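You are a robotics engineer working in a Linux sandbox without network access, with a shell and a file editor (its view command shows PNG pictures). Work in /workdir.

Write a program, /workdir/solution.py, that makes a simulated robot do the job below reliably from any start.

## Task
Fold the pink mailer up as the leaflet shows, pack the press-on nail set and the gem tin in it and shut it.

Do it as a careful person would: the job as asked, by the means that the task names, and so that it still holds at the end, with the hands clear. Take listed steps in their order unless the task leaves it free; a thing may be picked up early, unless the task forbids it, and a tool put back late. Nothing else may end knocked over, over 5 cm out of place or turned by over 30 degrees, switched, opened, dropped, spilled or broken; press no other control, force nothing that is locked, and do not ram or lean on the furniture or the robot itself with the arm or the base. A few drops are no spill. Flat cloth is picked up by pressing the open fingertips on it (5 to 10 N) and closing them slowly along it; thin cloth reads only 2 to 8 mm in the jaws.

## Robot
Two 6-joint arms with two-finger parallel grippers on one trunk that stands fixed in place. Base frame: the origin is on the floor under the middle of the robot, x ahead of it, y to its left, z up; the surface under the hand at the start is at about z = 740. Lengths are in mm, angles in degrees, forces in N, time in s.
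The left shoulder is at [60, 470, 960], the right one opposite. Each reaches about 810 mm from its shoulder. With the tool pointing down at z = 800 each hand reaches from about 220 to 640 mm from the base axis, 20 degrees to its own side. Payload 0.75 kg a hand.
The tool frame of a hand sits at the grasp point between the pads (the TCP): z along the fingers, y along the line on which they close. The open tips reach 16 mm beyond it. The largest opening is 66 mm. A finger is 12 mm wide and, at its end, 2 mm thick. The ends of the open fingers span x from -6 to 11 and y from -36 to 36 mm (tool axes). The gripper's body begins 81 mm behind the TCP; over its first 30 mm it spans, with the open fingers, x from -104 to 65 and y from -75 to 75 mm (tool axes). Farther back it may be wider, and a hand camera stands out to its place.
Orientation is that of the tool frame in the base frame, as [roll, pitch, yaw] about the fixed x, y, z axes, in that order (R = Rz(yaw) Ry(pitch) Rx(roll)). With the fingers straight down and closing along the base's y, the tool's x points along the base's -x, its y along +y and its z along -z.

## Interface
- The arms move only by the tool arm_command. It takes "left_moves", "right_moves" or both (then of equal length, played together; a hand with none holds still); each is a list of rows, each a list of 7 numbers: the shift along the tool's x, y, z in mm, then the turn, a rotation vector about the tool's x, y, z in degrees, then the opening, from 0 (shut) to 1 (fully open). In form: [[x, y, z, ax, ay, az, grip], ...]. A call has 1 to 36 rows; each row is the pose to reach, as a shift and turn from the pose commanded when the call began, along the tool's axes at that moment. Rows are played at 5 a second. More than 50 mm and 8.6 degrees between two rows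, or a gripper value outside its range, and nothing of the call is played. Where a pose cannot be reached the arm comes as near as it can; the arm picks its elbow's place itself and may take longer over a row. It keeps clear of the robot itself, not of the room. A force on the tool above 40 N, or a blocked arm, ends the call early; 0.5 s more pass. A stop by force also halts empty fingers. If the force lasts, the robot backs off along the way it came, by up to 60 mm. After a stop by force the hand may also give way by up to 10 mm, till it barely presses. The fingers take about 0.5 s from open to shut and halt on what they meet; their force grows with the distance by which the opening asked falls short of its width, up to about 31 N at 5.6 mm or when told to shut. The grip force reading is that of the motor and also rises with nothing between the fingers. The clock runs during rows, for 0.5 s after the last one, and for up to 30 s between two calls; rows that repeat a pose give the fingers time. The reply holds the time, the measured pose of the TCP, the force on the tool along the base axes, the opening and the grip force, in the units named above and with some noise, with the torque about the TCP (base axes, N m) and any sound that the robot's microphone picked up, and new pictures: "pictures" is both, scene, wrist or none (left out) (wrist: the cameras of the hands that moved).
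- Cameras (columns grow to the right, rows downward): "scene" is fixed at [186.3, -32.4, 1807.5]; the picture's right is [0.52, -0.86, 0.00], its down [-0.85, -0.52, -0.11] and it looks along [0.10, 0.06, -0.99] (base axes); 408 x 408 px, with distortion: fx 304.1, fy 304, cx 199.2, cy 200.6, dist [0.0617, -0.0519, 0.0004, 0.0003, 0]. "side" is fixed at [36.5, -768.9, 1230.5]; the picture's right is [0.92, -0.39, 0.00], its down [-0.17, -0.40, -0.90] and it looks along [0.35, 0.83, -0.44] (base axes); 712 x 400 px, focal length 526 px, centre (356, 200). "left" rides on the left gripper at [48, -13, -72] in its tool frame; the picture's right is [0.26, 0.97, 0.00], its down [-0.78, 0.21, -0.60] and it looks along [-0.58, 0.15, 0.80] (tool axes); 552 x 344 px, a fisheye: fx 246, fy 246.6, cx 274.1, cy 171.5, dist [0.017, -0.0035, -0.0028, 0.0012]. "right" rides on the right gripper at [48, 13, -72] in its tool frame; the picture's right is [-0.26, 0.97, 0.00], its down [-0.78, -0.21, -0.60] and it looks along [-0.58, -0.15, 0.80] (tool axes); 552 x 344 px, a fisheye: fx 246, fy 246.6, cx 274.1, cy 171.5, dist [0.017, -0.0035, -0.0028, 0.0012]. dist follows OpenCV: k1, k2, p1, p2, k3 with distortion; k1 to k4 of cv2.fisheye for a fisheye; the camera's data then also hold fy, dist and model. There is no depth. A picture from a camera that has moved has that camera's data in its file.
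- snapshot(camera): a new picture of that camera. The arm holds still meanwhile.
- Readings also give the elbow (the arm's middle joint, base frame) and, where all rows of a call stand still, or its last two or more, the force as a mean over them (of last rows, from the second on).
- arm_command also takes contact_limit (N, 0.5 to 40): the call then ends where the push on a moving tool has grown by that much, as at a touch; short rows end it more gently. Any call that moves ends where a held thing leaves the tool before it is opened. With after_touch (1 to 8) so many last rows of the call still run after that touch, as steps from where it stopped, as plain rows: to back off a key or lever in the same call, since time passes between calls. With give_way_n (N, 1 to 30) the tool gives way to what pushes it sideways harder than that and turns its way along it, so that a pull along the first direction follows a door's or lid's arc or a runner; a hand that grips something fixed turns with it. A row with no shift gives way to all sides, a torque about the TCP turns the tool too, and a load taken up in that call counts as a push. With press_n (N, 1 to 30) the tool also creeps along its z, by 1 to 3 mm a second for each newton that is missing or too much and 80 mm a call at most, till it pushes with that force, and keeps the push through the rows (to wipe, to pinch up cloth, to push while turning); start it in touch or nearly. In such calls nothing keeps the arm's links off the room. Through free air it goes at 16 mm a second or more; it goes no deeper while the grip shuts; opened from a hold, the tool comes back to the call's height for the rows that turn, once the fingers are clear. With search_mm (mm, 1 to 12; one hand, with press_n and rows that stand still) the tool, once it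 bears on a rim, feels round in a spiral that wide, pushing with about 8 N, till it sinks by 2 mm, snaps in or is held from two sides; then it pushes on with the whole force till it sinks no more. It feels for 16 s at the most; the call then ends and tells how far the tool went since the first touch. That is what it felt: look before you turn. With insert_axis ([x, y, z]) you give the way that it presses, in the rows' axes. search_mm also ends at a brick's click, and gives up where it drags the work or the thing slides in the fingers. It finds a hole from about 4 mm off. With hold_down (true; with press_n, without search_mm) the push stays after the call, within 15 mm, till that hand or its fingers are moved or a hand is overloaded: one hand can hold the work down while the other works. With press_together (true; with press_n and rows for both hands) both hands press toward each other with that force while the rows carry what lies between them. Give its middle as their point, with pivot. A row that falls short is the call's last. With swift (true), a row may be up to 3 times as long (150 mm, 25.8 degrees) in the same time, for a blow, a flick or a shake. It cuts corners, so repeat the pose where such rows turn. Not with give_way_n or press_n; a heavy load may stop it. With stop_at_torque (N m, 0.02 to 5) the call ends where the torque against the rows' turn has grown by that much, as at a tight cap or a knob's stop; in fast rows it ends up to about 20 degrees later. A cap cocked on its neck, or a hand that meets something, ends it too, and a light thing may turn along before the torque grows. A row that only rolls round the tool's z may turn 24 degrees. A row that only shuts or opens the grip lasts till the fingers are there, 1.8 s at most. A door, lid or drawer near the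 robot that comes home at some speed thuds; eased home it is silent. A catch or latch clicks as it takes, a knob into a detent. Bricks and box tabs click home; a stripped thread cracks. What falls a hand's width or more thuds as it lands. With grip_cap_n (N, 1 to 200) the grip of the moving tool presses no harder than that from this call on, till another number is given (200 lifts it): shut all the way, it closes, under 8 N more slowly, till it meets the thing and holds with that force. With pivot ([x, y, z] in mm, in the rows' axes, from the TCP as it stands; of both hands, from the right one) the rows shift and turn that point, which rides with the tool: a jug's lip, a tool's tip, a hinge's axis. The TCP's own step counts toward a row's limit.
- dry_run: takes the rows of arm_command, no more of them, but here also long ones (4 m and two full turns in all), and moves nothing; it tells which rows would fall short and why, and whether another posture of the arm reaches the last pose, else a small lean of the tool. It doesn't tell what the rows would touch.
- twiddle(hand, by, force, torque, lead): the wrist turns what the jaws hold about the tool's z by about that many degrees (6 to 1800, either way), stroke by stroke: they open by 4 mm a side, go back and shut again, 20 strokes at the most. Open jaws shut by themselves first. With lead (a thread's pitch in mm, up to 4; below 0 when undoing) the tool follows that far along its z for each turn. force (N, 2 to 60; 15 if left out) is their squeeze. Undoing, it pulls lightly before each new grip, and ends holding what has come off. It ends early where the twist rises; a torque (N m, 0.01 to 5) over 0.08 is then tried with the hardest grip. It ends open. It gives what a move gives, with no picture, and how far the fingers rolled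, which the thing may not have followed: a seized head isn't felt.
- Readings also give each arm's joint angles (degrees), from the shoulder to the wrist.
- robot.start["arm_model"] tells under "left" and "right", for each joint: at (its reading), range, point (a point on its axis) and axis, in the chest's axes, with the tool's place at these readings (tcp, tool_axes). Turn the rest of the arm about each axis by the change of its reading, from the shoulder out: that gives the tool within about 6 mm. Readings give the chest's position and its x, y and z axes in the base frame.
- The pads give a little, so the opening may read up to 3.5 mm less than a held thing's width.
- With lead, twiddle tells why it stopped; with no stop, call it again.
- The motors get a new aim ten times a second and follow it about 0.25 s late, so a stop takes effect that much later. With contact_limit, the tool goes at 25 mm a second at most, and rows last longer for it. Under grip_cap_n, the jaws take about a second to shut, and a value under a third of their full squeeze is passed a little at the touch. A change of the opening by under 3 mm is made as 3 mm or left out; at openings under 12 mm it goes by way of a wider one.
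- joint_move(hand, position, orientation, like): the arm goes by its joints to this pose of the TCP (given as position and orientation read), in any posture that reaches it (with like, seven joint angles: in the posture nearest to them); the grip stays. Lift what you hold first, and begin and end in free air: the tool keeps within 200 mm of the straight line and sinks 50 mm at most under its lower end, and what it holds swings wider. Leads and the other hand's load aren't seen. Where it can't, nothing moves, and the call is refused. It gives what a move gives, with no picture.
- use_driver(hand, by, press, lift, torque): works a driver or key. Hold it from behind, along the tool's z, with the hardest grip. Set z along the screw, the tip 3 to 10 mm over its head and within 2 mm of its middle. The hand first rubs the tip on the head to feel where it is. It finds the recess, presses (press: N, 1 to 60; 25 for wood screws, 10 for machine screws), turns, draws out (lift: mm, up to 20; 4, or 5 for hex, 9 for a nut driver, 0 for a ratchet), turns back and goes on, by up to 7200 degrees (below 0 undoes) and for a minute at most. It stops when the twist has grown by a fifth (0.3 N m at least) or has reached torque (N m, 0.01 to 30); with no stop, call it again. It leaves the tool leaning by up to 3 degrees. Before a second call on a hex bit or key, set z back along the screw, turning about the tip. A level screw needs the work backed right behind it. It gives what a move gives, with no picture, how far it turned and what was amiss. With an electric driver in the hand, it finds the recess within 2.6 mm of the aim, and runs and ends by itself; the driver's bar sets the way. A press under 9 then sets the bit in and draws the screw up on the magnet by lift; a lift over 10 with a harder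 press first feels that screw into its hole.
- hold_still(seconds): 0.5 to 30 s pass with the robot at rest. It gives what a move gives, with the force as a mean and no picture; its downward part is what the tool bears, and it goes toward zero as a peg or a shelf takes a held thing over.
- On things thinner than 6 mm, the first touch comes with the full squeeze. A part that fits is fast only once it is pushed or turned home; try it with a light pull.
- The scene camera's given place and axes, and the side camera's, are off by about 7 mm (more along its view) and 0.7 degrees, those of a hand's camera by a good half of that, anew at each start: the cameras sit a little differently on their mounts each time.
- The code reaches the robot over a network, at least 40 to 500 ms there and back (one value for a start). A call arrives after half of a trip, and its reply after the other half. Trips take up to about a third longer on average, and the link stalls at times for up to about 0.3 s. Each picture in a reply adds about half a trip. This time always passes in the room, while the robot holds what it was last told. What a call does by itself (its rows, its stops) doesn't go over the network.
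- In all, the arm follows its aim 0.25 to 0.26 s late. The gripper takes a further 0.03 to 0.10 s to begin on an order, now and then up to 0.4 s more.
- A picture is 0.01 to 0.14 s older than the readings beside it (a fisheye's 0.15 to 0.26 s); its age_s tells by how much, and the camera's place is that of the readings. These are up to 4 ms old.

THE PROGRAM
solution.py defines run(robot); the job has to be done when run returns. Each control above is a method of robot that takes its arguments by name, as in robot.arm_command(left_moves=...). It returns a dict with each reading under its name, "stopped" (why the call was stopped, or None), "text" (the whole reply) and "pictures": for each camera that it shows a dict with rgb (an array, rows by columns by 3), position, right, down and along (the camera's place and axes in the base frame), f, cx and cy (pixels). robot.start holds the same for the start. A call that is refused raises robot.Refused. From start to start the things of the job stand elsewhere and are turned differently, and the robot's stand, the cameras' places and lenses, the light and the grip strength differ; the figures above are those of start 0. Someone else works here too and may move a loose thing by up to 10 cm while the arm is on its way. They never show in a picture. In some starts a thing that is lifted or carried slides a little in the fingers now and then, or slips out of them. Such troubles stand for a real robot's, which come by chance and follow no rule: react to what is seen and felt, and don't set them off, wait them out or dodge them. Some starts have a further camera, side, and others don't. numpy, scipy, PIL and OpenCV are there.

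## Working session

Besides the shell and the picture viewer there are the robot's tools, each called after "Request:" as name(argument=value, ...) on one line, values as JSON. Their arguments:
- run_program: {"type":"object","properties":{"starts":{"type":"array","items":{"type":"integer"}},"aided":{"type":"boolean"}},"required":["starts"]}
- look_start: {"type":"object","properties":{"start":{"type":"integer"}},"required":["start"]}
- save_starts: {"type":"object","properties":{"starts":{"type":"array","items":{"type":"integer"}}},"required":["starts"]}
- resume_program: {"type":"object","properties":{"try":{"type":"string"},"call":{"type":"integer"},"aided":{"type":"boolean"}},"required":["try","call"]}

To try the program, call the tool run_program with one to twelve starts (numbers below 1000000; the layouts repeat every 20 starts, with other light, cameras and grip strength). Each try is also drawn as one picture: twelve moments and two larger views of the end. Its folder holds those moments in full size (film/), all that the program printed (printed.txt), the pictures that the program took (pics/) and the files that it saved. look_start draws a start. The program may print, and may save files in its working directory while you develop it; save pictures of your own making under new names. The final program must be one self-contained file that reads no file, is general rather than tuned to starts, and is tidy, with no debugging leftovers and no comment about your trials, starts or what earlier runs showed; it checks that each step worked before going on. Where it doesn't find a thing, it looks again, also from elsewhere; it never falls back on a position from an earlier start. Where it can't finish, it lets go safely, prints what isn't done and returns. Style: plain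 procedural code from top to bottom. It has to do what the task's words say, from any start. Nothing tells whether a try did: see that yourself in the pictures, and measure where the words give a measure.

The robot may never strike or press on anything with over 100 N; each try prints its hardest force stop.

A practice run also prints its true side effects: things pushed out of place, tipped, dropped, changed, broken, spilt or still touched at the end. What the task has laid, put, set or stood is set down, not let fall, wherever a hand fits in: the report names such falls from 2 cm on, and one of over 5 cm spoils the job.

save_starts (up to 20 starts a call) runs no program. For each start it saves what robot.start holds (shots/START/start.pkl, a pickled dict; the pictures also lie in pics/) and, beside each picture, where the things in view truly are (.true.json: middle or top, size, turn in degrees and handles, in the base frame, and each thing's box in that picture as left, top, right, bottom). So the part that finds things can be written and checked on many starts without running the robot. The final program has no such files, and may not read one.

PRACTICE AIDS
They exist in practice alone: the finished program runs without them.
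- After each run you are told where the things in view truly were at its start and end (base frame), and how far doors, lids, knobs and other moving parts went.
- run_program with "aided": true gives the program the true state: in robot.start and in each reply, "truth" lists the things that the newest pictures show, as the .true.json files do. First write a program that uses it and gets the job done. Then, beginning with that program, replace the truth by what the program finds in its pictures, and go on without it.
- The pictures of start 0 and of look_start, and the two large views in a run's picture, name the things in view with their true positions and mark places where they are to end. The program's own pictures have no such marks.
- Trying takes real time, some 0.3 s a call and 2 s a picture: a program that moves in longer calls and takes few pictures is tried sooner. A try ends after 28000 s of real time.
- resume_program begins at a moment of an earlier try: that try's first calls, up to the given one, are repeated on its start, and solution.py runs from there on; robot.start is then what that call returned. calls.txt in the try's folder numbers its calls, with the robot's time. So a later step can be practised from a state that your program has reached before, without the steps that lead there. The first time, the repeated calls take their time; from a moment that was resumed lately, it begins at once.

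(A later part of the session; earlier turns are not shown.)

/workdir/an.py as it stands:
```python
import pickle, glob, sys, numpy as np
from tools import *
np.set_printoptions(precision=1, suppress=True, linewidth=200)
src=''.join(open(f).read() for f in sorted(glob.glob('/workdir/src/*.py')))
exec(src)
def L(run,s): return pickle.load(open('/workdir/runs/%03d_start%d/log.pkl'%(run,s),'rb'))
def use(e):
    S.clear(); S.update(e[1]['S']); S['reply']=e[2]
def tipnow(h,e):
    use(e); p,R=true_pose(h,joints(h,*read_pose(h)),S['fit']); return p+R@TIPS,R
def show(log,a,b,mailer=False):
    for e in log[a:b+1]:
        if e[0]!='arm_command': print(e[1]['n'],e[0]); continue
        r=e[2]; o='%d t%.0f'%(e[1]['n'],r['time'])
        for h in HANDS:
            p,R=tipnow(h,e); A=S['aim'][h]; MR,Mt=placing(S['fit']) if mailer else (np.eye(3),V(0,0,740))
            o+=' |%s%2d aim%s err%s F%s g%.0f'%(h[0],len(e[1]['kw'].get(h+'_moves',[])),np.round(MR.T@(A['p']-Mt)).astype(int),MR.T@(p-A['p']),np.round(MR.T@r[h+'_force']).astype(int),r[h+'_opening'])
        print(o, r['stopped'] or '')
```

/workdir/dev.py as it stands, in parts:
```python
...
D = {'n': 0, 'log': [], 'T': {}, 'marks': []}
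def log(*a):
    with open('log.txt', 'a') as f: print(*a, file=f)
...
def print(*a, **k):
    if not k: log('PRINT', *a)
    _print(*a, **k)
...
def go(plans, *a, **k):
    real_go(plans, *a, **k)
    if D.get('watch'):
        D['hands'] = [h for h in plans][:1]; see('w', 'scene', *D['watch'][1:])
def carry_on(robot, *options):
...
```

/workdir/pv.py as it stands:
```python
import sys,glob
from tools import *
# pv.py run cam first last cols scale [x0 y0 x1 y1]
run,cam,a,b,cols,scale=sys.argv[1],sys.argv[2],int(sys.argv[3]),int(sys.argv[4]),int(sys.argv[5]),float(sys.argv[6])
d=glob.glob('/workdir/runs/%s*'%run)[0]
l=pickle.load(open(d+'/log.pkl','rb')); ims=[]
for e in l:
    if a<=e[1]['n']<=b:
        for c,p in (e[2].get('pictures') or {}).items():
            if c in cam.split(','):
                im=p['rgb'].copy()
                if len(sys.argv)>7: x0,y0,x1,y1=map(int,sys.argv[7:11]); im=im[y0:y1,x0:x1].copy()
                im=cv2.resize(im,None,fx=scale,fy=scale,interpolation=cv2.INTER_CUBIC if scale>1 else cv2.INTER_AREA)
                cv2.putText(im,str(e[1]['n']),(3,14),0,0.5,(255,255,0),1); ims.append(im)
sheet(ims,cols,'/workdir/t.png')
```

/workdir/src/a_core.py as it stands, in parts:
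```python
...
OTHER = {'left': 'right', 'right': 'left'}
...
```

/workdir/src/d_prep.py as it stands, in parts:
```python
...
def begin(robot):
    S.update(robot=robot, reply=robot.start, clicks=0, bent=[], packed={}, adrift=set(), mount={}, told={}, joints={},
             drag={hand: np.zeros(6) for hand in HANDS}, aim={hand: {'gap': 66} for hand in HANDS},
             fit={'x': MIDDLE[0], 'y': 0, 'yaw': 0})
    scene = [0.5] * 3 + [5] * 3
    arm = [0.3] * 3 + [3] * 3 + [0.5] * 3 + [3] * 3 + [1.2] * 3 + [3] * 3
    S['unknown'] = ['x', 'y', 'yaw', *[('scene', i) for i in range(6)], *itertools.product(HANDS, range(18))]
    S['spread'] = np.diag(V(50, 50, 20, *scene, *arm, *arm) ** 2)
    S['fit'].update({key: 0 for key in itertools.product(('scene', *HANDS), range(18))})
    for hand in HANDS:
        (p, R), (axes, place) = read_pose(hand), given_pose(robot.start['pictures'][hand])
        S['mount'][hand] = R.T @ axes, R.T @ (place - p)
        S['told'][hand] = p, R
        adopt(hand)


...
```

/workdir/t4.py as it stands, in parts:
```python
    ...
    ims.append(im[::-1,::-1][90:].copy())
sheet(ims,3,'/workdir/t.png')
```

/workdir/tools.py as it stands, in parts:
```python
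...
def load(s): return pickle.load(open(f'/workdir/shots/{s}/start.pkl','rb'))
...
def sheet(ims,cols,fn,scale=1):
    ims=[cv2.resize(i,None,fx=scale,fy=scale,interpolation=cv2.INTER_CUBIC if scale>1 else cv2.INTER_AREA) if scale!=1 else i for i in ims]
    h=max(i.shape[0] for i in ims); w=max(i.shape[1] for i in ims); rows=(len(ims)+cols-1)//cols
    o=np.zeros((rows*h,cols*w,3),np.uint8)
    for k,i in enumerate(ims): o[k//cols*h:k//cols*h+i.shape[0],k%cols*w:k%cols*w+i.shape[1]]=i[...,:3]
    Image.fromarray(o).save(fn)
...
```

```bash
cd /workdir; for s in 2 1 3 7 13 4 5; do echo "== $s"; awk '/## fold_tuck/{f=1} f' runs/085_start$s/log.txt | grep -v SHORT | sed -E 's/ [lr]([fb]e|wt|iw|ow)=[0-9]+\/[0-9]+//g; s/stopped in |\(the readings.*|; the commanded.*| on the tool passed its limit//g' | cut -c1-150 | head -24; done
```

```text
== 2
430 ## fold_tuck right t=1115
436 see sr (398 3 0)e(-0.5 -1.0 0.5) d0.02
445 see sr (400 1 -0)e(-0.2 -0.5 -0.1) l=-1/-1 t=80/80 d0.02
450 see slr (400 2 -0)e(-0.0 -0.1 -0.1) d0.01
450 ## fold_wing left t=1164
456 see sl (401 3 0)e(0.5 1.0 0.2) d0.01
465 see sl (401 4 -0)e(0.0 0.6 -0.0) l=2/1 lwi=93/91 d0.01
470 see slr (401 3 -0)e(0.1 -0.3 -0.1) d0.01
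470 ## fold_wing right t=1221
476 see sr (401 1 0)e(-0.1 -1.5 0.2) f=86/90 d0.02
485 see sr (401 1 -0)e(-0.1 -0.6 -0.2) l=2/1 rwi=92/91 d0.02
490 see slr (401 2 -0)e(0.3 -0.2 -0.3) d0.01
490 ## shut right t=1279
495 see sr (401 1 -0)e(0.3 -1.0 -0.2) d0.01
504 see sr (426 9 16)e(0.7 -0.7 -0.3) f=87/91 l=53/52 t=61/62 lwi=91/91 rwi=124/90 d0.00
513 see sr (429 11 17)e(0.6 -0.5 -1.1) f=84/91 l=86/85 t=57/59 lwi=91/91 rwi=88/90 d0.01
518 see slr (428 12 17)e(0.8 1.4 -0.8) f=88/91 l=92/53 d0.06
PRINT The mailer is folded, packed and shut.
== 1
424 ## fold_tuck right t=1155
429 see sr (403 -3 4)e(-2.3 -2.1 0.7) d0.01
438 see sr (404 -5 3)e(-1.5 -2.5 0.5) l=-1/-0 t=76/78 d0.02
443 see slr (405 -5 4)e(-1.3 -1.7 0.6) d0.01
443 ## fold_wing left t=1204
450 see sl (405 -3 4)e(-1.4 0.0 0.9) d0.01
458 see sl (406 -2 3)e(-1.2 0.6 0.4) l=2/2 lwi=93/92 d0.01
463 see slr (406 -4 3)e(-2.0 -0.5 0.4) d0.01
463 ## fold_wing right t=1264
469 see sr (406 -5 4)e(-1.8 -1.9 0.7) d0.02
478 see sr (406 -5 3)e(-1.8 -1.9 0.3) l=2/1 rwi=92/90 d0.01
483 see slr (406 -4 3)e(-1.5 -1.0 0.2) d0.01
483 ## shut right t=1324
488 see sr (406 -5 3)e(-1.9 -1.7 0.4) d0.02
497 see sr (432 7 19)e(-1.2 -1.8 0.1) l=41/40 t=77/77 lwi=91/94 rwi=120/89 d0.00
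506 see sr (443 16 26)e(-1.3 -1.4 0.5) f=86/90 l=54/52 t=63/68 lwi=91/96 rwi=124/89 d0.00
515 see sr (447 19 29)e(-0.7 -1.2 0.0) f=87/90 l=54/52 t=64/67 lwi=91/97 rwi=124/89 d0.00
524 see sr (452 22 32)e(-1.0 -2.0 0.5) l=52/51 t=66/68 lwi=91/96 rwi=124/89 d0.00
PRINT The job is not finished: the lid does not stay shut.
== 3
454 ## fold_tuck right t=1282
459 see sr (403 -4 3)e(-1.7 -3.8 -0.3) d0.01
468 see sr (405 -5 2)e(-1.3 -3.4 -0.9) l=-2/-0 t=76/76 d0.01
473 see slr (404 -5 3)e(-1.8 -2.9 -0.1) d0.01
473 ## fold_wing left t=1333
480 see sl (405 -2 3)e(-0.6 -0.1 0.5) l=-4/-0 d0.01
489 see sl (405 -2 4)e(-1.3 0.2 -0.4) l=-1/-0 lwi=91/91 d0.01
494 see slr (404 -4 3)e(-2.2 -2.1 -0.8) d0.00
494 ## fold_wing right t=1396
500 see sr (405 -5 3)e(-1.3 -3.0 -1.2) d0.01
509 see sr (420 4 14)e(-1.6 -3.1 -0.4) l=-2/-3 lwi=88/94 rwi=80/75 d0.00
514 see slr (420 4 13)e(-1.9 -2.6 -0.5) lwi=87/91 d0.01
514 ## shut right t=1456
519 see sr (421 4 13)e(-2.1 -3.4 -0.9) lwi=86/91 rwi=79/75 d0.01
522 STOP row 23 (right hand): the force at 44 N 
538 see slr (424 7 16)e(-2.3 -1.6 -0.5) lwi=83/91 d0.01
543 see sr (424 7 15)e(-1.7 -2.5 -0.9) lwi=83/91 rwi=78/74 d0.01
552 see sr (367 -4 -21)e(-2.4 -4.2 -0.6) f=93/90 l=6/8 t=75/76 lwi=84/91 rwi=91/30 d0.02
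561 see sr (367 -3 -21)e(-2.3 -2.8 -0.0) l=93/87 t=89/92 lwi=91/91 rwi=26/-26 d0.01
566 see slr (377 180 -66)e(0.8 -0.9 -0.6) t=108/96 lwi=84/91 rwi=-0/-23 d0.02
572 see slr (376 180 -65)e(0.2 -0.8 -0.3) t=108/96 lwi=84/91 rwi=-5/-23 d0.01
580 see sr (377 180 -66)e(-0.1 -1.0 -0.5) b=94/91 t=108/96 lwi=84/91 rwi=-6/-23 d0.01
605 see sr (377 181 -66)e(-0.7 -1.4 -0.4) l=74/76 t=91/100 lwi=91/91 rwi=-3/-19 d0.00
628 see sr (377 181 -67)e(-0.7 -1.4 -0.6) l=71/74 t=92/101 lwi=91/91 rwi=-3/-17 d0.00
== 7
436 ## fold_tuck right t=1083
442 see sr (414 -3 -4)e(-1.6 2.4 0.1) d0.01
451 see sr (418 -4 -4)e(-1.1 1.8 -0.8) l=-1/-0 t=80/80 d0.01
457 see slr (417 -4 -3)e(-1.8 2.4 -0.4) d0.01
457 ## fold_wing left t=1133
463 see sl (419 -3 -2)e(-0.3 3.2 0.6) l=-4/-0 d0.01
472 see sl (419 -2 -3)e(0.2 3.8 0.3) l=-0/-1 lwi=92/92 d0.01
477 see slr (418 -3 -3)e(-0.9 2.8 -0.2) d0.01
477 ## fold_wing right t=1191
484 see sr (419 -4 -4)e(-0.5 2.3 -0.6) d0.01
493 see sr (419 -4 -3)e(-0.8 1.9 -0.5) l=2/0 lwi=88/92 rwi=92/92 d0.01
498 see slr (419 -4 -3)e(-1.2 2.2 -0.0) lwi=86/92 d0.01
498 ## shut right t=1250
503 see sr (419 -4 -3)e(-0.8 2.0 -0.4) lwi=84/92 d0.01
512 see sr (448 5 16)e(-1.7 2.6 -0.1) f=87/91 l=88/86 t=45/50 lwi=91/94 rwi=84/92 d0.00
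517 see slr (398 137 2)e(1.4 3.0 -0.9) f=85/91 b=116/90 l=2/42 t=86/63 lwi=96/92 rwi=125/91 d0.03
523 see slr (399 137 1)e(1.7 3.1 -2.1) f=86/91 b=112/90 l=9/42 t=83/63 lwi=96/92 rwi=125/91 d0.03
528 see sr (399 137 -0)e(1.5 1.1 -2.1) f=86/91 b=110/90 l=13/42 t=82/63 lwi=95/92 rwi=125/91 d0.02
533 STOP row 9 (right hand): the force at 40 N 
549 see slr (362 134 5)e(-0.9 2.1 -0.1) f=85/91 b=110/91 l=23/53 t=81/63 lwi=95/92 rwi=125/91 d0.05
554 see sr (364 133 3)e(1.2 0.8 -2.1) f=86/91 b=106/91 l=26/53 t=75/63 lwi=95/92 rwi=125/91 d0.03
559 STOP row 9 (right hand): the force at 42 N 
562 STOP row 7 (left hand): the force at 45 N 
PRINT The job is not finished: row 7 (left hand): the force at 45 N 
== 13
433 ## fold_tuck right t=1086
439 see sr (414 -0 -1)e(0.4 -0.2 -0.4) d0.01
448 see sr (418 -1 -1)e(-0.3 0.4 -0.3) l=0/0 t=81/80 d0.01
454 see slr (417 0 -1)e(-1.0 1.1 0.1) d0.01
454 ## fold_wing left t=1139
460 see sl (418 0 -0)e(-0.5 1.2 0.6) d0.00
469 see sl (419 1 -0)e(0.7 0.8 0.6) l=-0/-0 lwi=90/91 d0.01
474 see slr (418 0 -1)e(0.3 0.0 0.2) d0.00
474 ## fold_wing right t=1198
480 see sr (421 -2 -2)e(0.6 0.3 -0.6) d0.01
489 see sr (421 -2 -2)e(0.9 -0.3 -0.5) l=1/-1 rwi=94/93 d0.01
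494 see slr (421 -2 -1)e(-0.1 0.0 -0.2) d0.01
494 ## shut right t=1258
499 see sr (421 -2 -2)e(0.2 -0.4 -0.8) d0.01
508 see sr (422 -3 -2)e(0.9 -1.4 -0.8) l=73/73 t=112/102 lwi=91/91 rwi=124/92 d0.01
516 see sr (421 -2 -2)e(0.4 -0.5 -0.8) l=87/91 t=86/88 lwi=91/91 rwi=96/92 d0.01
521 see slr (420 0 -1)e(0.4 1.0 0.0) l=85/91 rwi=96/92 d0.00
PRINT The mailer is folded, packed and shut.
== 4
428 ## fold_tuck right t=1138
433 see sr (403 3 3)e(-1.2 0.5 0.8) f=86/89 d0.02
442 see sr (404 2 3)e(-0.5 0.9 0.6) f=86/90 l=2/-0 t=80/79 d0.03
447 see slr (405 3 2)e(-0.4 1.5 0.5) d0.02
447 ## fold_wing left t=1187
454 see sl (405 4 2)e(-0.2 3.0 0.4) d0.03
463 see sl (405 5 2)e(-0.6 3.9 0.5) l=0/0 lwi=93/90 d0.01
468 see slr (405 3 2)e(-0.8 1.7 0.3) d0.01
468 ## fold_wing right t=1246
474 see sr (406 1 2)e(-0.9 0.4 0.7) d0.02
483 see sr (406 1 2)e(-0.6 1.4 0.7) l=2/1 rwi=91/91 d0.01
488 see slr (407 2 2)e(-0.5 1.9 0.7) d0.01
488 ## shut right t=1304
493 see sr (407 1 1)e(-0.4 1.1 0.4) d0.00
502 see sr (407 1 2)e(-0.1 0.8 0.6) l=96/91 t=89/88 lwi=91/90 rwi=100/91 d0.01
507 see slr (406 2 2)e(-0.5 1.2 0.7) l=96/91 rwi=100/91 d0.01
PRINT The mailer is folded, packed and shut.
== 5
416 ## fold_tuck right t=1118
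421 see sr (404 6 2)e(2.7 -1.2 -0.5) l=4/0 d0.01
430 see sr (405 4 2)e(2.1 -2.0 -0.9) l=-0/0 t=81/80 d0.01
435 see slr (404 4 3)e(1.3 -1.9 -0.3) d0.01
435 ## fold_wing left t=1168
441 see sl (406 5 3)e(2.7 -0.6 0.2) l=-2/1 d0.01
450 see sl (405 6 3)e(2.5 -0.0 -0.2) l=2/2 lwi=91/91 d0.01
455 see slr (405 5 3)e(2.1 -1.5 -0.4) d0.01
455 ## fold_wing right t=1228
461 see sr (406 4 2)e(3.0 -1.9 -0.8) d0.01
470 see sr (406 4 2)e(2.2 -1.1 -0.8) l=4/2 lwi=87/91 rwi=92/91 d0.01
475 see slr (406 4 3)e(2.1 -2.1 -0.3) lwi=87/91 d0.01
475 ## shut right t=1289
480 see sr (406 5 2)e(2.3 -1.4 -0.7) lwi=85/91 d0.01
489 see sr (405 4 2)e(2.2 -2.3 -0.5) l=91/91 t=84/89 lwi=91/91 rwi=100/91 d0.01
494 see slr (405 5 3)e(2.0 -0.6 -0.3) t=84/89 rwi=100/91 d0.00
PRINT The mailer is folded, packed and shut.
```

```bash
cd /workdir && cat > t2.py <<'E'
from an import *
for s,a,b in ((2,490,503),(1,483,496),(7,498,511),(13,494,507),(4,488,501)):
    l=L(85,s); print(s); show(l,a+2,b,True)
E
python3 t2.py | grep -v snapshot | cut -c1-140
```

```text
2
492 t1287 |l 9 aim[-15  81  62] err[ 0.7 -1.3 -0.9] F[-4  2 14] g0 |r 0 aim[   0 -240  135] err[-1.5  0.8  1. ] F[ 6  4 -1] g65 
493 t1289 |l 0 aim[-15  81  62] err[ 0.7 -1.3 -0.9] F[-4  3 15] g0 |r 5 aim[   0 -240  135] err[-1.6  0.4  1.1] F[ 4  2 -2] g65 
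496 t1292 |l 0 aim[-15  82  62] err[ 0.7 -1.3 -0.9] F[-3  1 16] g0 |r11 aim[ 31 -19 218] err[-2.6 -3.  -4.9] F[ -8 -11  -2] g36 
497 t1293 |l 0 aim[-15  82  62] err[ 0.8 -1.3 -0.9] F[-4  0 15] g0 |r 3 aim[ 39   0 178] err[ 0.6 -3.3 -3.2] F[ -9 -11  -2] g36 
498 t1299 |l 0 aim[-15  82  62] err[ 2.9 -0.6 -0.9] F[-3  1 16] g0 |r28 aim[-37   0  62] err[ 3.3 -3.2 -2.5] F[2 3 4] g66 
499 t1302 |l 0 aim[-15  82  62] err[ 3.  -0.5 -0.9] F[-2  0 15] g0 |r 9 aim[-54   0  46] err[ 7.8 -5.3  2.2] F[ 0 -6 15] g66 
500 hold_still
501 t1308 |l 0 aim[-15  82  62] err[ 2.9 -0.6 -0.9] F[-1  0 14] g0 |r10 aim[-64 -60 106] err[ 1.1 -1.8 -2.1] F[ 4  9 -4] g66 
502 t1312 |l 0 aim[-15  82  62] err[ 2.9 -0.6 -0.9] F[-2  1 15] g0 |r16 aim[   0 -240  135] err[-2.  -0.6 -1.7] F[-9 -3  0] g66 
1
485 t1333 |l 9 aim[-15  81  62] err[ 0.2 -1.9 -0.8] F[ 0 -1 14] g0 |r 0 aim[   0 -241  135] err[-1.1  1.4 -0.5] F[ 6  1 -2] g64 
486 t1335 |l 0 aim[-15  81  62] err[ 0.2 -1.9 -0.9] F[-1 -1 15] g0 |r 5 aim[   0 -240  135] err[-0.8  0.6 -0.3] F[ 3  1 -3] g64 
489 t1338 |l 0 aim[-14  82  62] err[ 0.2 -2.  -0.9] F[-1 -1 14] g0 |r11 aim[ 32 -19 220] err[-3.3  0.5 -2.2] F[-11 -10  -3] g35 
490 t1340 |l 0 aim[-14  82  62] err[ 0.2 -2.  -0.9] F[-1 -1 15] g0 |r 3 aim[ 39   0 180] err[-2.5 -0.9 -1.7] F[-10 -10  -1] g35 
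491 t1346 |l 0 aim[-14  82  62] err[ 3.5 -0.6 -1.1] F[ 0 -2 11] g0 |r28 aim[-37   0  62] err[-3.7 -0.9 -0.7] F[1 2 5] g66 
492 t1348 |l 0 aim[-14  82  62] err[ 3.5 -0.6 -0.9] F[-1  0 14] g0 |r 9 aim[-54   0  46] err[ -8.7  -7.8 -16. ] F[0 1 4] g66 
493 hold_still
494 t1355 |l 0 aim[-14  82  62] err[ 3.5 -0.6 -0.9] F[-1  1 14] g0 |r10 aim[-64 -60 106] err[-1.  -1.7 -0.6] F[ 4 10 -4] g66 
495 t1358 |l 0 aim[-14  82  62] err[ 3.5 -0.6 -0.9] F[ 0 -1 14] g0 |r15 aim[   0 -240  135] err[-3.4  1.3  0.1] F[-9 -3 -1] g66 
7
500 t1258 |l 9 aim[-15  82  62] err[ 2.7 -1.2 -1.2] F[-6  3 16] g0 |r 0 aim[  -2 -240  135] err[0.8 1.5 1.3] F[ 2  2 -2] g64 
501 t1259 |l 0 aim[-15  82  62] err[ 2.7 -1.2 -1.2] F[-6  3 16] g0 |r 5 aim[   0 -240  135] err[-1.4  1.4  1.5] F[-5 -1  0] g64 
504 t1262 |l 0 aim[-16  82  62] err[ 2.7 -1.5 -1.2] F[-4  3 17] g0 |r11 aim[ 31 -19 218] err[-1.9 -0.3 -3. ] F[-10 -13  -3] g37 
505 t1264 |l 0 aim[-16  82  62] err[ 2.8 -1.6 -1.2] F[-4  3 18] g0 |r 3 aim[ 39   0 178] err[ 1.5 -1.6 -2.5] F[ -9 -12  -1] g37 
506 t1270 |l 0 aim[-16  82  62] err[ 6.5 -0.5 -1. ] F[-3  0 14] g0 |r28 aim[-37   0  62] err[ 1.3 -0.9 -2.1] F[1 1 6] g66 
507 t1272 |l 0 aim[-16  82  62] err[ 6.4 -0.2 -1.9] F[-1 -1 13] g0 |r 9 aim[-54   0  46] err[10.3 -3.9  1.9] F[ 1 -5 15] g66 
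508 hold_still
509 t1278 |l 0 aim[-16  82  62] err[ 6.3 -0.3 -1.9] F[-1  1 15] g0 |r10 aim[-64 -60 106] err[ 2.5 -0.3 -2.2] F[ 2 11 -3] g66 
510 t1282 |l 0 aim[-16  82  62] err[ 6.3 -0.3 -1.9] F[-1  0 13] g0 |r17 aim[   0 -240  135] err[-1.5  0.4  0.3] F[-9 -4 -1] g66 
13
496 t1266 |l 9 aim[-15  82  62] err[ 2.  -2.4 -1.4] F[-2  0 16] g0 |r 0 aim[  -1 -240  135] err[0.2 2.5 0. ] F[1 1 0] g66 
497 t1268 |l 0 aim[-15  82  62] err[ 2.  -2.4 -1.4] F[-2  0 15] g0 |r 5 aim[   0 -240  135] err[-1.3  2.7  0.2] F[-5 -2  0] g66 
500 t1271 |l 0 aim[-16  82  62] err[ 2.  -2.3 -1.4] F[-1 -1 16] g0 |r11 aim[ 34 -19 217] err[-1.3  0.1 -0.9] F[-10 -12  -4] g38 
501 t1273 |l 0 aim[-16  82  62] err[ 2.  -2.4 -1.4] F[-2  1 16] g0 |r 4 aim[ 41   0 177] err[ 2.5 -0.9 -1.6] F[ -9 -11  -1] g38 
502 t1279 |l 0 aim[-16  82  62] err[ 2.1 -2.4 -1.4] F[-1  0 17] g0 |r28 aim[-37   0  62] err[3.4 0.3 0.7] F[2 4 7] g66 
503 t1281 |l 0 aim[-16  82  62] err[ 2.2 -2.4 -1.4] F[-2  0 15] g0 |r 9 aim[-54   0  46] err[ 6.6 -5.2 -5.4] F[4 6 9] g66 
504 hold_still
505 t1288 |l 0 aim[-16  82  62] err[ 2.2 -2.4 -1.4] F[-2  1 16] g0 |r10 aim[-64 -60 106] err[ 2.1  0.6 -0.7] F[ 3 11 -4] g66 
506 t1291 |l 0 aim[-16  82  62] err[ 2.2 -2.4 -1.4] F[-3  0 17] g0 |r16 aim[   0 -240  135] err[-1.3  1.8  0.5] F[-9 -4  1] g66 
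4
490 t1312 |l 9 aim[-15  82  62] err[ 2.  -0.7 -1.1] F[-6  3 15] g0 |r 0 aim[   0 -240  135] err[-0.   2.7 -1.8] F[ 2  0 -1] g64 
491 t1314 |l 0 aim[-15  82  62] err[ 2.  -0.7 -1.1] F[-5  2 15] g0 |r 5 aim[   0 -240  135] err[ 0.3  2.3 -1.6] F[ 1  1 -1] g64 
494 t1317 |l 0 aim[-15  82  62] err[ 2.1 -0.7 -1.1] F[-4  3 15] g0 |r11 aim[ 31 -19 219] err[-3.8  1.1 -2.3] F[-10 -10  -3] g37 
495 t1318 |l 0 aim[-15  82  62] err[ 2.1 -0.8 -1.1] F[-5  3 16] g0 |r 4 aim[ 39   0 178] err[ 0.1 -0.5 -1.4] F[-10 -10  -1] g37 
496 t1324 |l 0 aim[-15  82  62] err[ 2.1 -0.8 -1.1] F[-4  3 17] g0 |r28 aim[-37   0  62] err[ 2.4 -2.2 -3.4] F[3 1 6] g66 
497 t1327 |l 0 aim[-15  82  62] err[ 2.2 -0.9 -1.1] F[-4  2 15] g0 |r 9 aim[-54   0  46] err[ 2.8 -4.2 -4.1] F[-1 -2 12] g66 
498 hold_still
499 t1333 |l 0 aim[-15  82  62] err[ 2.2 -0.9 -1.1] F[-4  3 16] g0 |r10 aim[-64 -60 106] err[ 0.2 -0.6 -3.3] F[ 3  9 -4] g66 
500 t1337 |l 0 aim[-15  82  62] err[ 2.3 -0.9 -1.1] F[-4  3 16] g0 |r16 aim[   0 -240  135] err[-1.8  2.3 -0.5] F[-9 -3  0] g66 
```

```bash
cd /workdir && cat > t3.py <<'E'
from an import *
ims=[]
for s,ns in ((2,(495,504,513)),(1,(488,497,506)),(7,(503,512,517))):
    l=L(85,s)
    for n in ns:
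        p=l[n][2]['pictures']['right']['rgb'].copy(); cv2.putText(p,'%d:%d'%(s,n),(3,14),0,0.5,(255,255,0),1); ims.append(cv2.resize(p,None,fx=.85,fy=.85))
sheet(ims,3,'/workdir/t.png')
E
python3 t3.py
```

```text
(no output)
```

View /workdir/t.png

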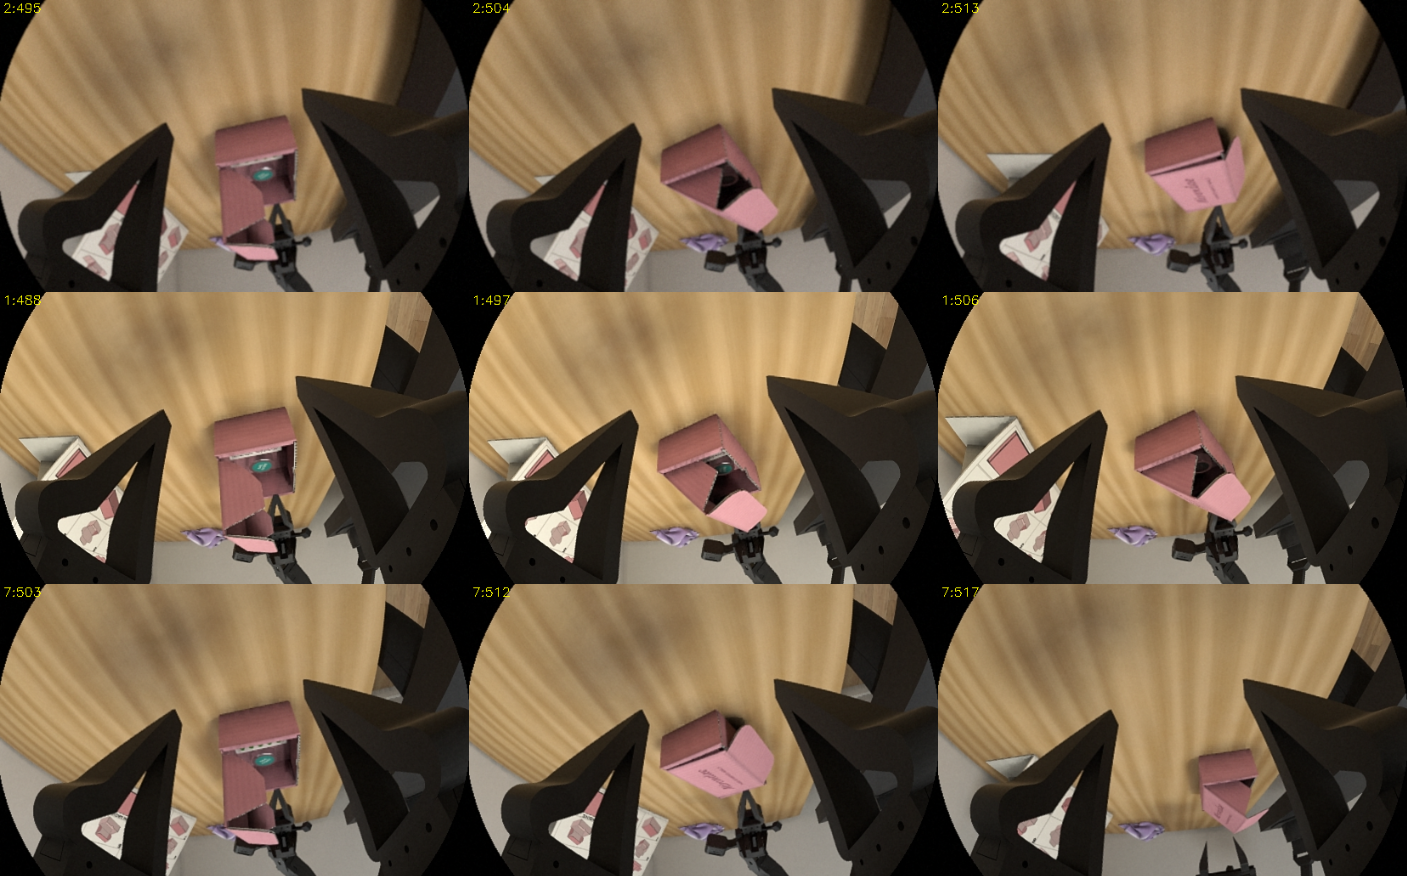

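```bash
cd /workdir && cat >> dev.py <<'E'
def stepwise(*names, cams=()):
    def single(hand, aims, step=30, **o):
        for aim in aims: go({hand: [aim]}, step, **o)
    for name in names:
        def f(hand, *a, inner=globals()[name], **k):
            g = globals(); keep = g['move']; g['move'] = single
            D['watch'] = (1, *[hand if c == 'own' else OTHER[hand] if c == 'other' else c for c in cams])
            try: return inner(hand, *a, **k)
            finally: D['watch'] = None; g['move'] = keep
        globals()[name] = f
E
cat > x2.py <<'E'
def main(robot):
    stepwise('close_lid',cams=('own','side'))
    inner=close_lid
    def once(hand):
        inner(hand); raise KeyboardInterrupt
    globals()['close_lid']=once
    carry_on(robot,('085_start2',490),('085_start1',483),('085_start7',498))
E
./mk x2.py; python3 -c "
import pickle
for s in (1,2,3,4,5,6,7,13): print(s, list(pickle.load(open('/workdir/runs/085_start%d/log.pkl'%s,'rb'))[0][2]['pictures']))"
```

```text
1 ['scene', 'right', 'left', 'side']
2 ['scene', 'right', 'left', 'side']
3 ['scene', 'right', 'left', 'side']
4 ['scene', 'right', 'left', 'side']
5 ['scene', 'right', 'left', 'side']
6 ['scene', 'right', 'left', 'side']
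7 ['scene', 'right', 'left', 'side']
13 ['scene', 'right', 'left', 'side']
```

Request:
resume_program(try="085_start2", call=490, aided=true)

```text
start 2: the program ran to its end; ended at 1327 s after 94 calls; force stops 0; side effects: order box left roll is still touched; picture: runs/086_start2/film.png
truly, at the start (base frame, mm): pink mailer middle [307.0, -19.0, 741.0], turned -78.0 degrees; press-on nail set middle [297.0, -291.0, 748.0], turned 38.0 degrees; pink mailer inside top [311.0, -18.0, 743.0], turned -78.0 degrees; gem tin middle [262.0, 343.0, 748.0], turned -75.0 degrees; pink mailer right wall top middle [337.0, -167.0, 741.0], turned to -0.0 degrees (shut 90.0, open 0.0); pink mailer right inner wall middle [344.0, -198.0, 741.0], turned to -0.0 degrees (shut 90.0, open 0.0); pink mailer right outer wall middle [331.0, -134.0, 741.0], turned to -0.0 degrees (shut 90.0, open 0.0); pink mailer right back ear middle [406.0, -108.0, 741.0], turned to 0.0 degrees (shut 90.0, open 0.0); pink mailer right lid wing middle [484.0, -83.0, 741.0], turned to 0.0 degrees (shut 90.0, open 0.0); pink mailer right front ear middle [250.0, -140.0, 741.0], turned to -0.0 degrees (shut 90.0, open 0.0); pink mailer left back ear middle [363.0, 102.0, 741.0], turned to 0.0 degrees (shut 90.0, open 0.0); pink mailer left wall top middle [276.0, 129.0, 741.0], turned to -0.0 degrees (shut 90.0, open 0.0); pink mailer left outer wall middle [283.0, 97.0, 741.0], turned to -0.0 degrees (shut 90.0, open 0.0); pink mailer left inner wall middle [270.0, 160.0, 741.0], turned to -0.0 degrees (shut 90.0, open 0.0); pink mailer back wall middle [386.0, -2.0, 741.0], turned to -0.0 degrees (shut 90.0, open 0.0); pink mailer left lid wing middle [444.0, 110.0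, 741.0], turned to 0.0 degrees (shut 90.0, open 0.0)
truly, at the end (base frame, mm): pink mailer middle [428.0, 12.0, 741.0], turned -72.0 degrees; press-on nail set middle [436.0, -26.0, 751.0], turned -165.0 degrees; pink mailer inside top [432.0, 13.0, 743.0], turned -72.0 degrees; gem tin middle [417.0, 45.0, 752.0], turned -132.0 degrees; pink mailer left wall top middle [402.0, 93.0, 800.0], turned to 94.9 degrees (shut 90.0, open 0.0); pink mailer left lid wing middle [402.0, 84.0, 814.0], turned to 90.6 degrees (shut 90.0, open 0.0); pink mailer left outer wall middle [401.0, 96.0, 771.0], turned to 89.6 degrees (shut 90.0, open 0.0); pink mailer left inner wall middle [403.0, 89.0, 771.0], turned to 84.4 degrees (shut 90.0, open 0.0); pink mailer left front ear middle [375.0, 84.0, 769.0], turned to 89.5 degrees (shut 90.0, open 0.0); pink mailer left back ear middle [429.0, 101.0, 769.0], turned to 89.6 degrees (shut 90.0, open 0.0); pink mailer tuck flap middle [382.0, -3.0, 846.0], turned to 76.5 degrees (shut 90.0, open 0.0); pink mailer lid middle [439.0, 15.0, 831.0], turned to 51.1 degrees (shut 90.0, open 0.0); pink mailer front wall middle [379.0, -4.0, 771.0], turned to 90.6 degrees (shut 90.0, open 0.0); pink mailer back wall middle [477.0, 27.0, 771.0], turned to 90.8 degrees (shut 90.0, open 0.0); pink mailer right lid wing middle [449.0, -62.0, 814.0], turned to 90.5 degrees (shut 90.0, open 0.0); pink mailer right front ear middle [427.0, -78.0, 769.0], turned to 89.7 degrees (shut 90.0, open 0.0)
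truly, parts that move: pink mailer right wall top turns from 90 (shut) to 0 (open) degrees: -0 at the start, -0 to 99 on the way, 94 at the end; pink mailer right inner wall turns from 90 (shut) to 0 (open) degrees: -0 at the start, -0.4 to 110.3 on the way, 85.3 at the end; pink mailer right outer wall turns from 90 (shut) to 0 (open) degrees: -0 at the start, -0.1 to 90.7 on the way, 89.6 at the end; pink mailer right back ear turns from 90 (shut) to 0 (open) degrees: 0 at the start, -63.9 to 172 on the way, 90 at the end; pink mailer right lid wing turns from 90 (shut) to 0 (open) degrees: 0 at the start, -1.1 to 156.2 on the way, 90.5 at the end; pink mailer right front ear turns from 90 (shut) to 0 (open) degrees: -0 at the start, -57.4 to 169.7 on the way, 89.7 at the end; pink mailer left back ear turns from 90 (shut) to 0 (open) degrees: 0 at the start, -63.9 to 172 on the way, 89.6 at the end; pink mailer left wall top turns from 90 (shut) to 0 (open) degrees: -0 at the start, -0.1 to 98.9 on the way, 94.9 at the end
```

```bash
cd /workdir; cat > lgl <<'E'
cat runs/$1*/log.txt | sed -E 's/ [lr]([fb]e|wt|iw|ow)=-?[0-9]+(\/[0-9]+)?//g; s/stopped in |\(the readings.*|; the commanded.*//g' | cut -c1-150 | awk -v a=${2:-0} '($1+0>=a || $1+0==0)'
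E
chmod +x lgl; ./lgl 086
```

```text
resume 085_start2 490
490 ## shut right t=1279
495 see sr (401 1 -0)e(0.2 -0.9 -0.2) d0.01
499 w R(28 -21 214) e(-3 -2 -4) F(-11 -11 -3) | f=90 b=90 t=80 lwi=91 rwi=90 | (401 2 741) 0.0 
503 w R(39 -3 175) e(1 -3 -3) F(-10 -12 -3) | f=90 b=90 t=80 lwi=91 rwi=90 | (401 2 741) 0.0 
507 w R(35 -2 166) e(1 -2 -3) F(5 4 4) | f=90 b=90 l=2 t=87 lwi=91 rwi=90 | (401 2 741) 0.0 
511 w R(24 -2 156) e(-1 -2 -4) F(10 12 3) | f=90 b=91 l=6 t=98 lwi=91 rwi=90 | (401 2 741) 0.0 
515 w R(19 -2 154) e(4 -2 5) F(6 5 6) | f=90 b=91 l=9 t=98 lwi=91 rwi=90 | (401 2 741) 0.0 
519 w R(16 -2 152) e(7 -2 10) F(6 5 8) | f=90 b=91 l=11 t=98 lwi=91 rwi=90 | (401 2 741) 0.0 
523 w R(9 -2 150) e(8 -2 16) F(5 6 11) | f=90 b=91 l=15 t=96 lwi=91 rwi=90 | (401 2 741) 0.0 
527 w R(1 -2 146) e(10 -2 22) F(-0 -3 18) | f=90 b=90 l=23 t=92 lwi=91 rwi=90 | (401 2 741) 0.0 
531 w R(-18 -2 113) e(-0 -2 2) F(-1 -1 9) | f=90 b=90 l=53 t=80 lwi=91 rwi=90 | (423 9 741) 15.0 
535 w R(-24 -3 99) e(-2 -3 -1) F(-2 -1 6) | f=90 b=89 l=64 t=80 lwi=91 rwi=90 | (424 9 741) 15.0 
539 w R(-26 -4 88) e(-1 -4 -2) F(-1 -1 6) | f=90 b=89 l=70 t=80 lwi=91 rwi=90 | (426 11 741) 17.0 
543 w R(-29 -3 78) e(-2 -3 -3) F(-1 -1 6) | f=90 b=89 l=76 t=80 lwi=91 rwi=90 | (427 11 741) 17.0 
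547 w R(-30 -2 72) e(-2 -2 -4) F(0 2 5) | f=90 b=91 l=77 t=80 lwi=91 rwi=90 | (428 12 741) 18.0 
551 w R(-33 -3 65) e(1 -3 -5) F(1 2 4) | f=90 b=91 l=79 t=77 lwi=91 rwi=90 | (428 12 741) 18.0 
555 w R(-36 -4 58) e(1 -4 -3) F(1 2 6) | f=90 b=91 l=80 t=74 lwi=91 rwi=90 | (428 12 741) 18.0 
559 w R(-51 -3 56) e(1 -3 -5) F(5 11 -4) | f=90 b=91 l=80 t=71 lwi=91 rwi=90 | (428 12 741) 18.0 
563 w R(-52 -3 53) e(1 -3 -1) F(-0 -2 3) | f=90 b=91 l=82 t=71 lwi=91 rwi=90 | (428 12 741) 18.0 
567 w R(-55 -3 45) e(-1 -3 -2) F(-2 -6 5) | f=91 b=91 l=84 t=66 lwi=92 rwi=90 | (428 12 741) 18.0 
571 w R(-60 -4 36) e(-6 -4 -10) F(-2 2 8) | f=91 b=91 l=84 t=68 lwi=92 rwi=90 | (428 12 741) 18.0 
576 w R(-62 -6 32) e(-8 -6 -15) F(0 4 -3) | f=91 b=91 l=84 t=69 lwi=92 rwi=90 | (428 12 741) 18.0 
580 w R(-63 -4 63) e(1 -4 -3) F(4 10 -4) | f=91 b=91 l=61 t=76 lwi=91 rwi=90 | (428 12 741) 18.0 
584 w R(-62 -60 105) e(1 -0 -2) F(3 9 -5) | f=91 b=91 l=51 t=76 lwi=91 rwi=90 | (428 12 741) 18.0 
```

```bash
cd /workdir && python3 pv.py 086 side 500 536 5 1.4 240 20 440 260; cp t.png t_a.png; python3 pv.py 086 right 500 536 5 0.55
```

```text
(no output)
```

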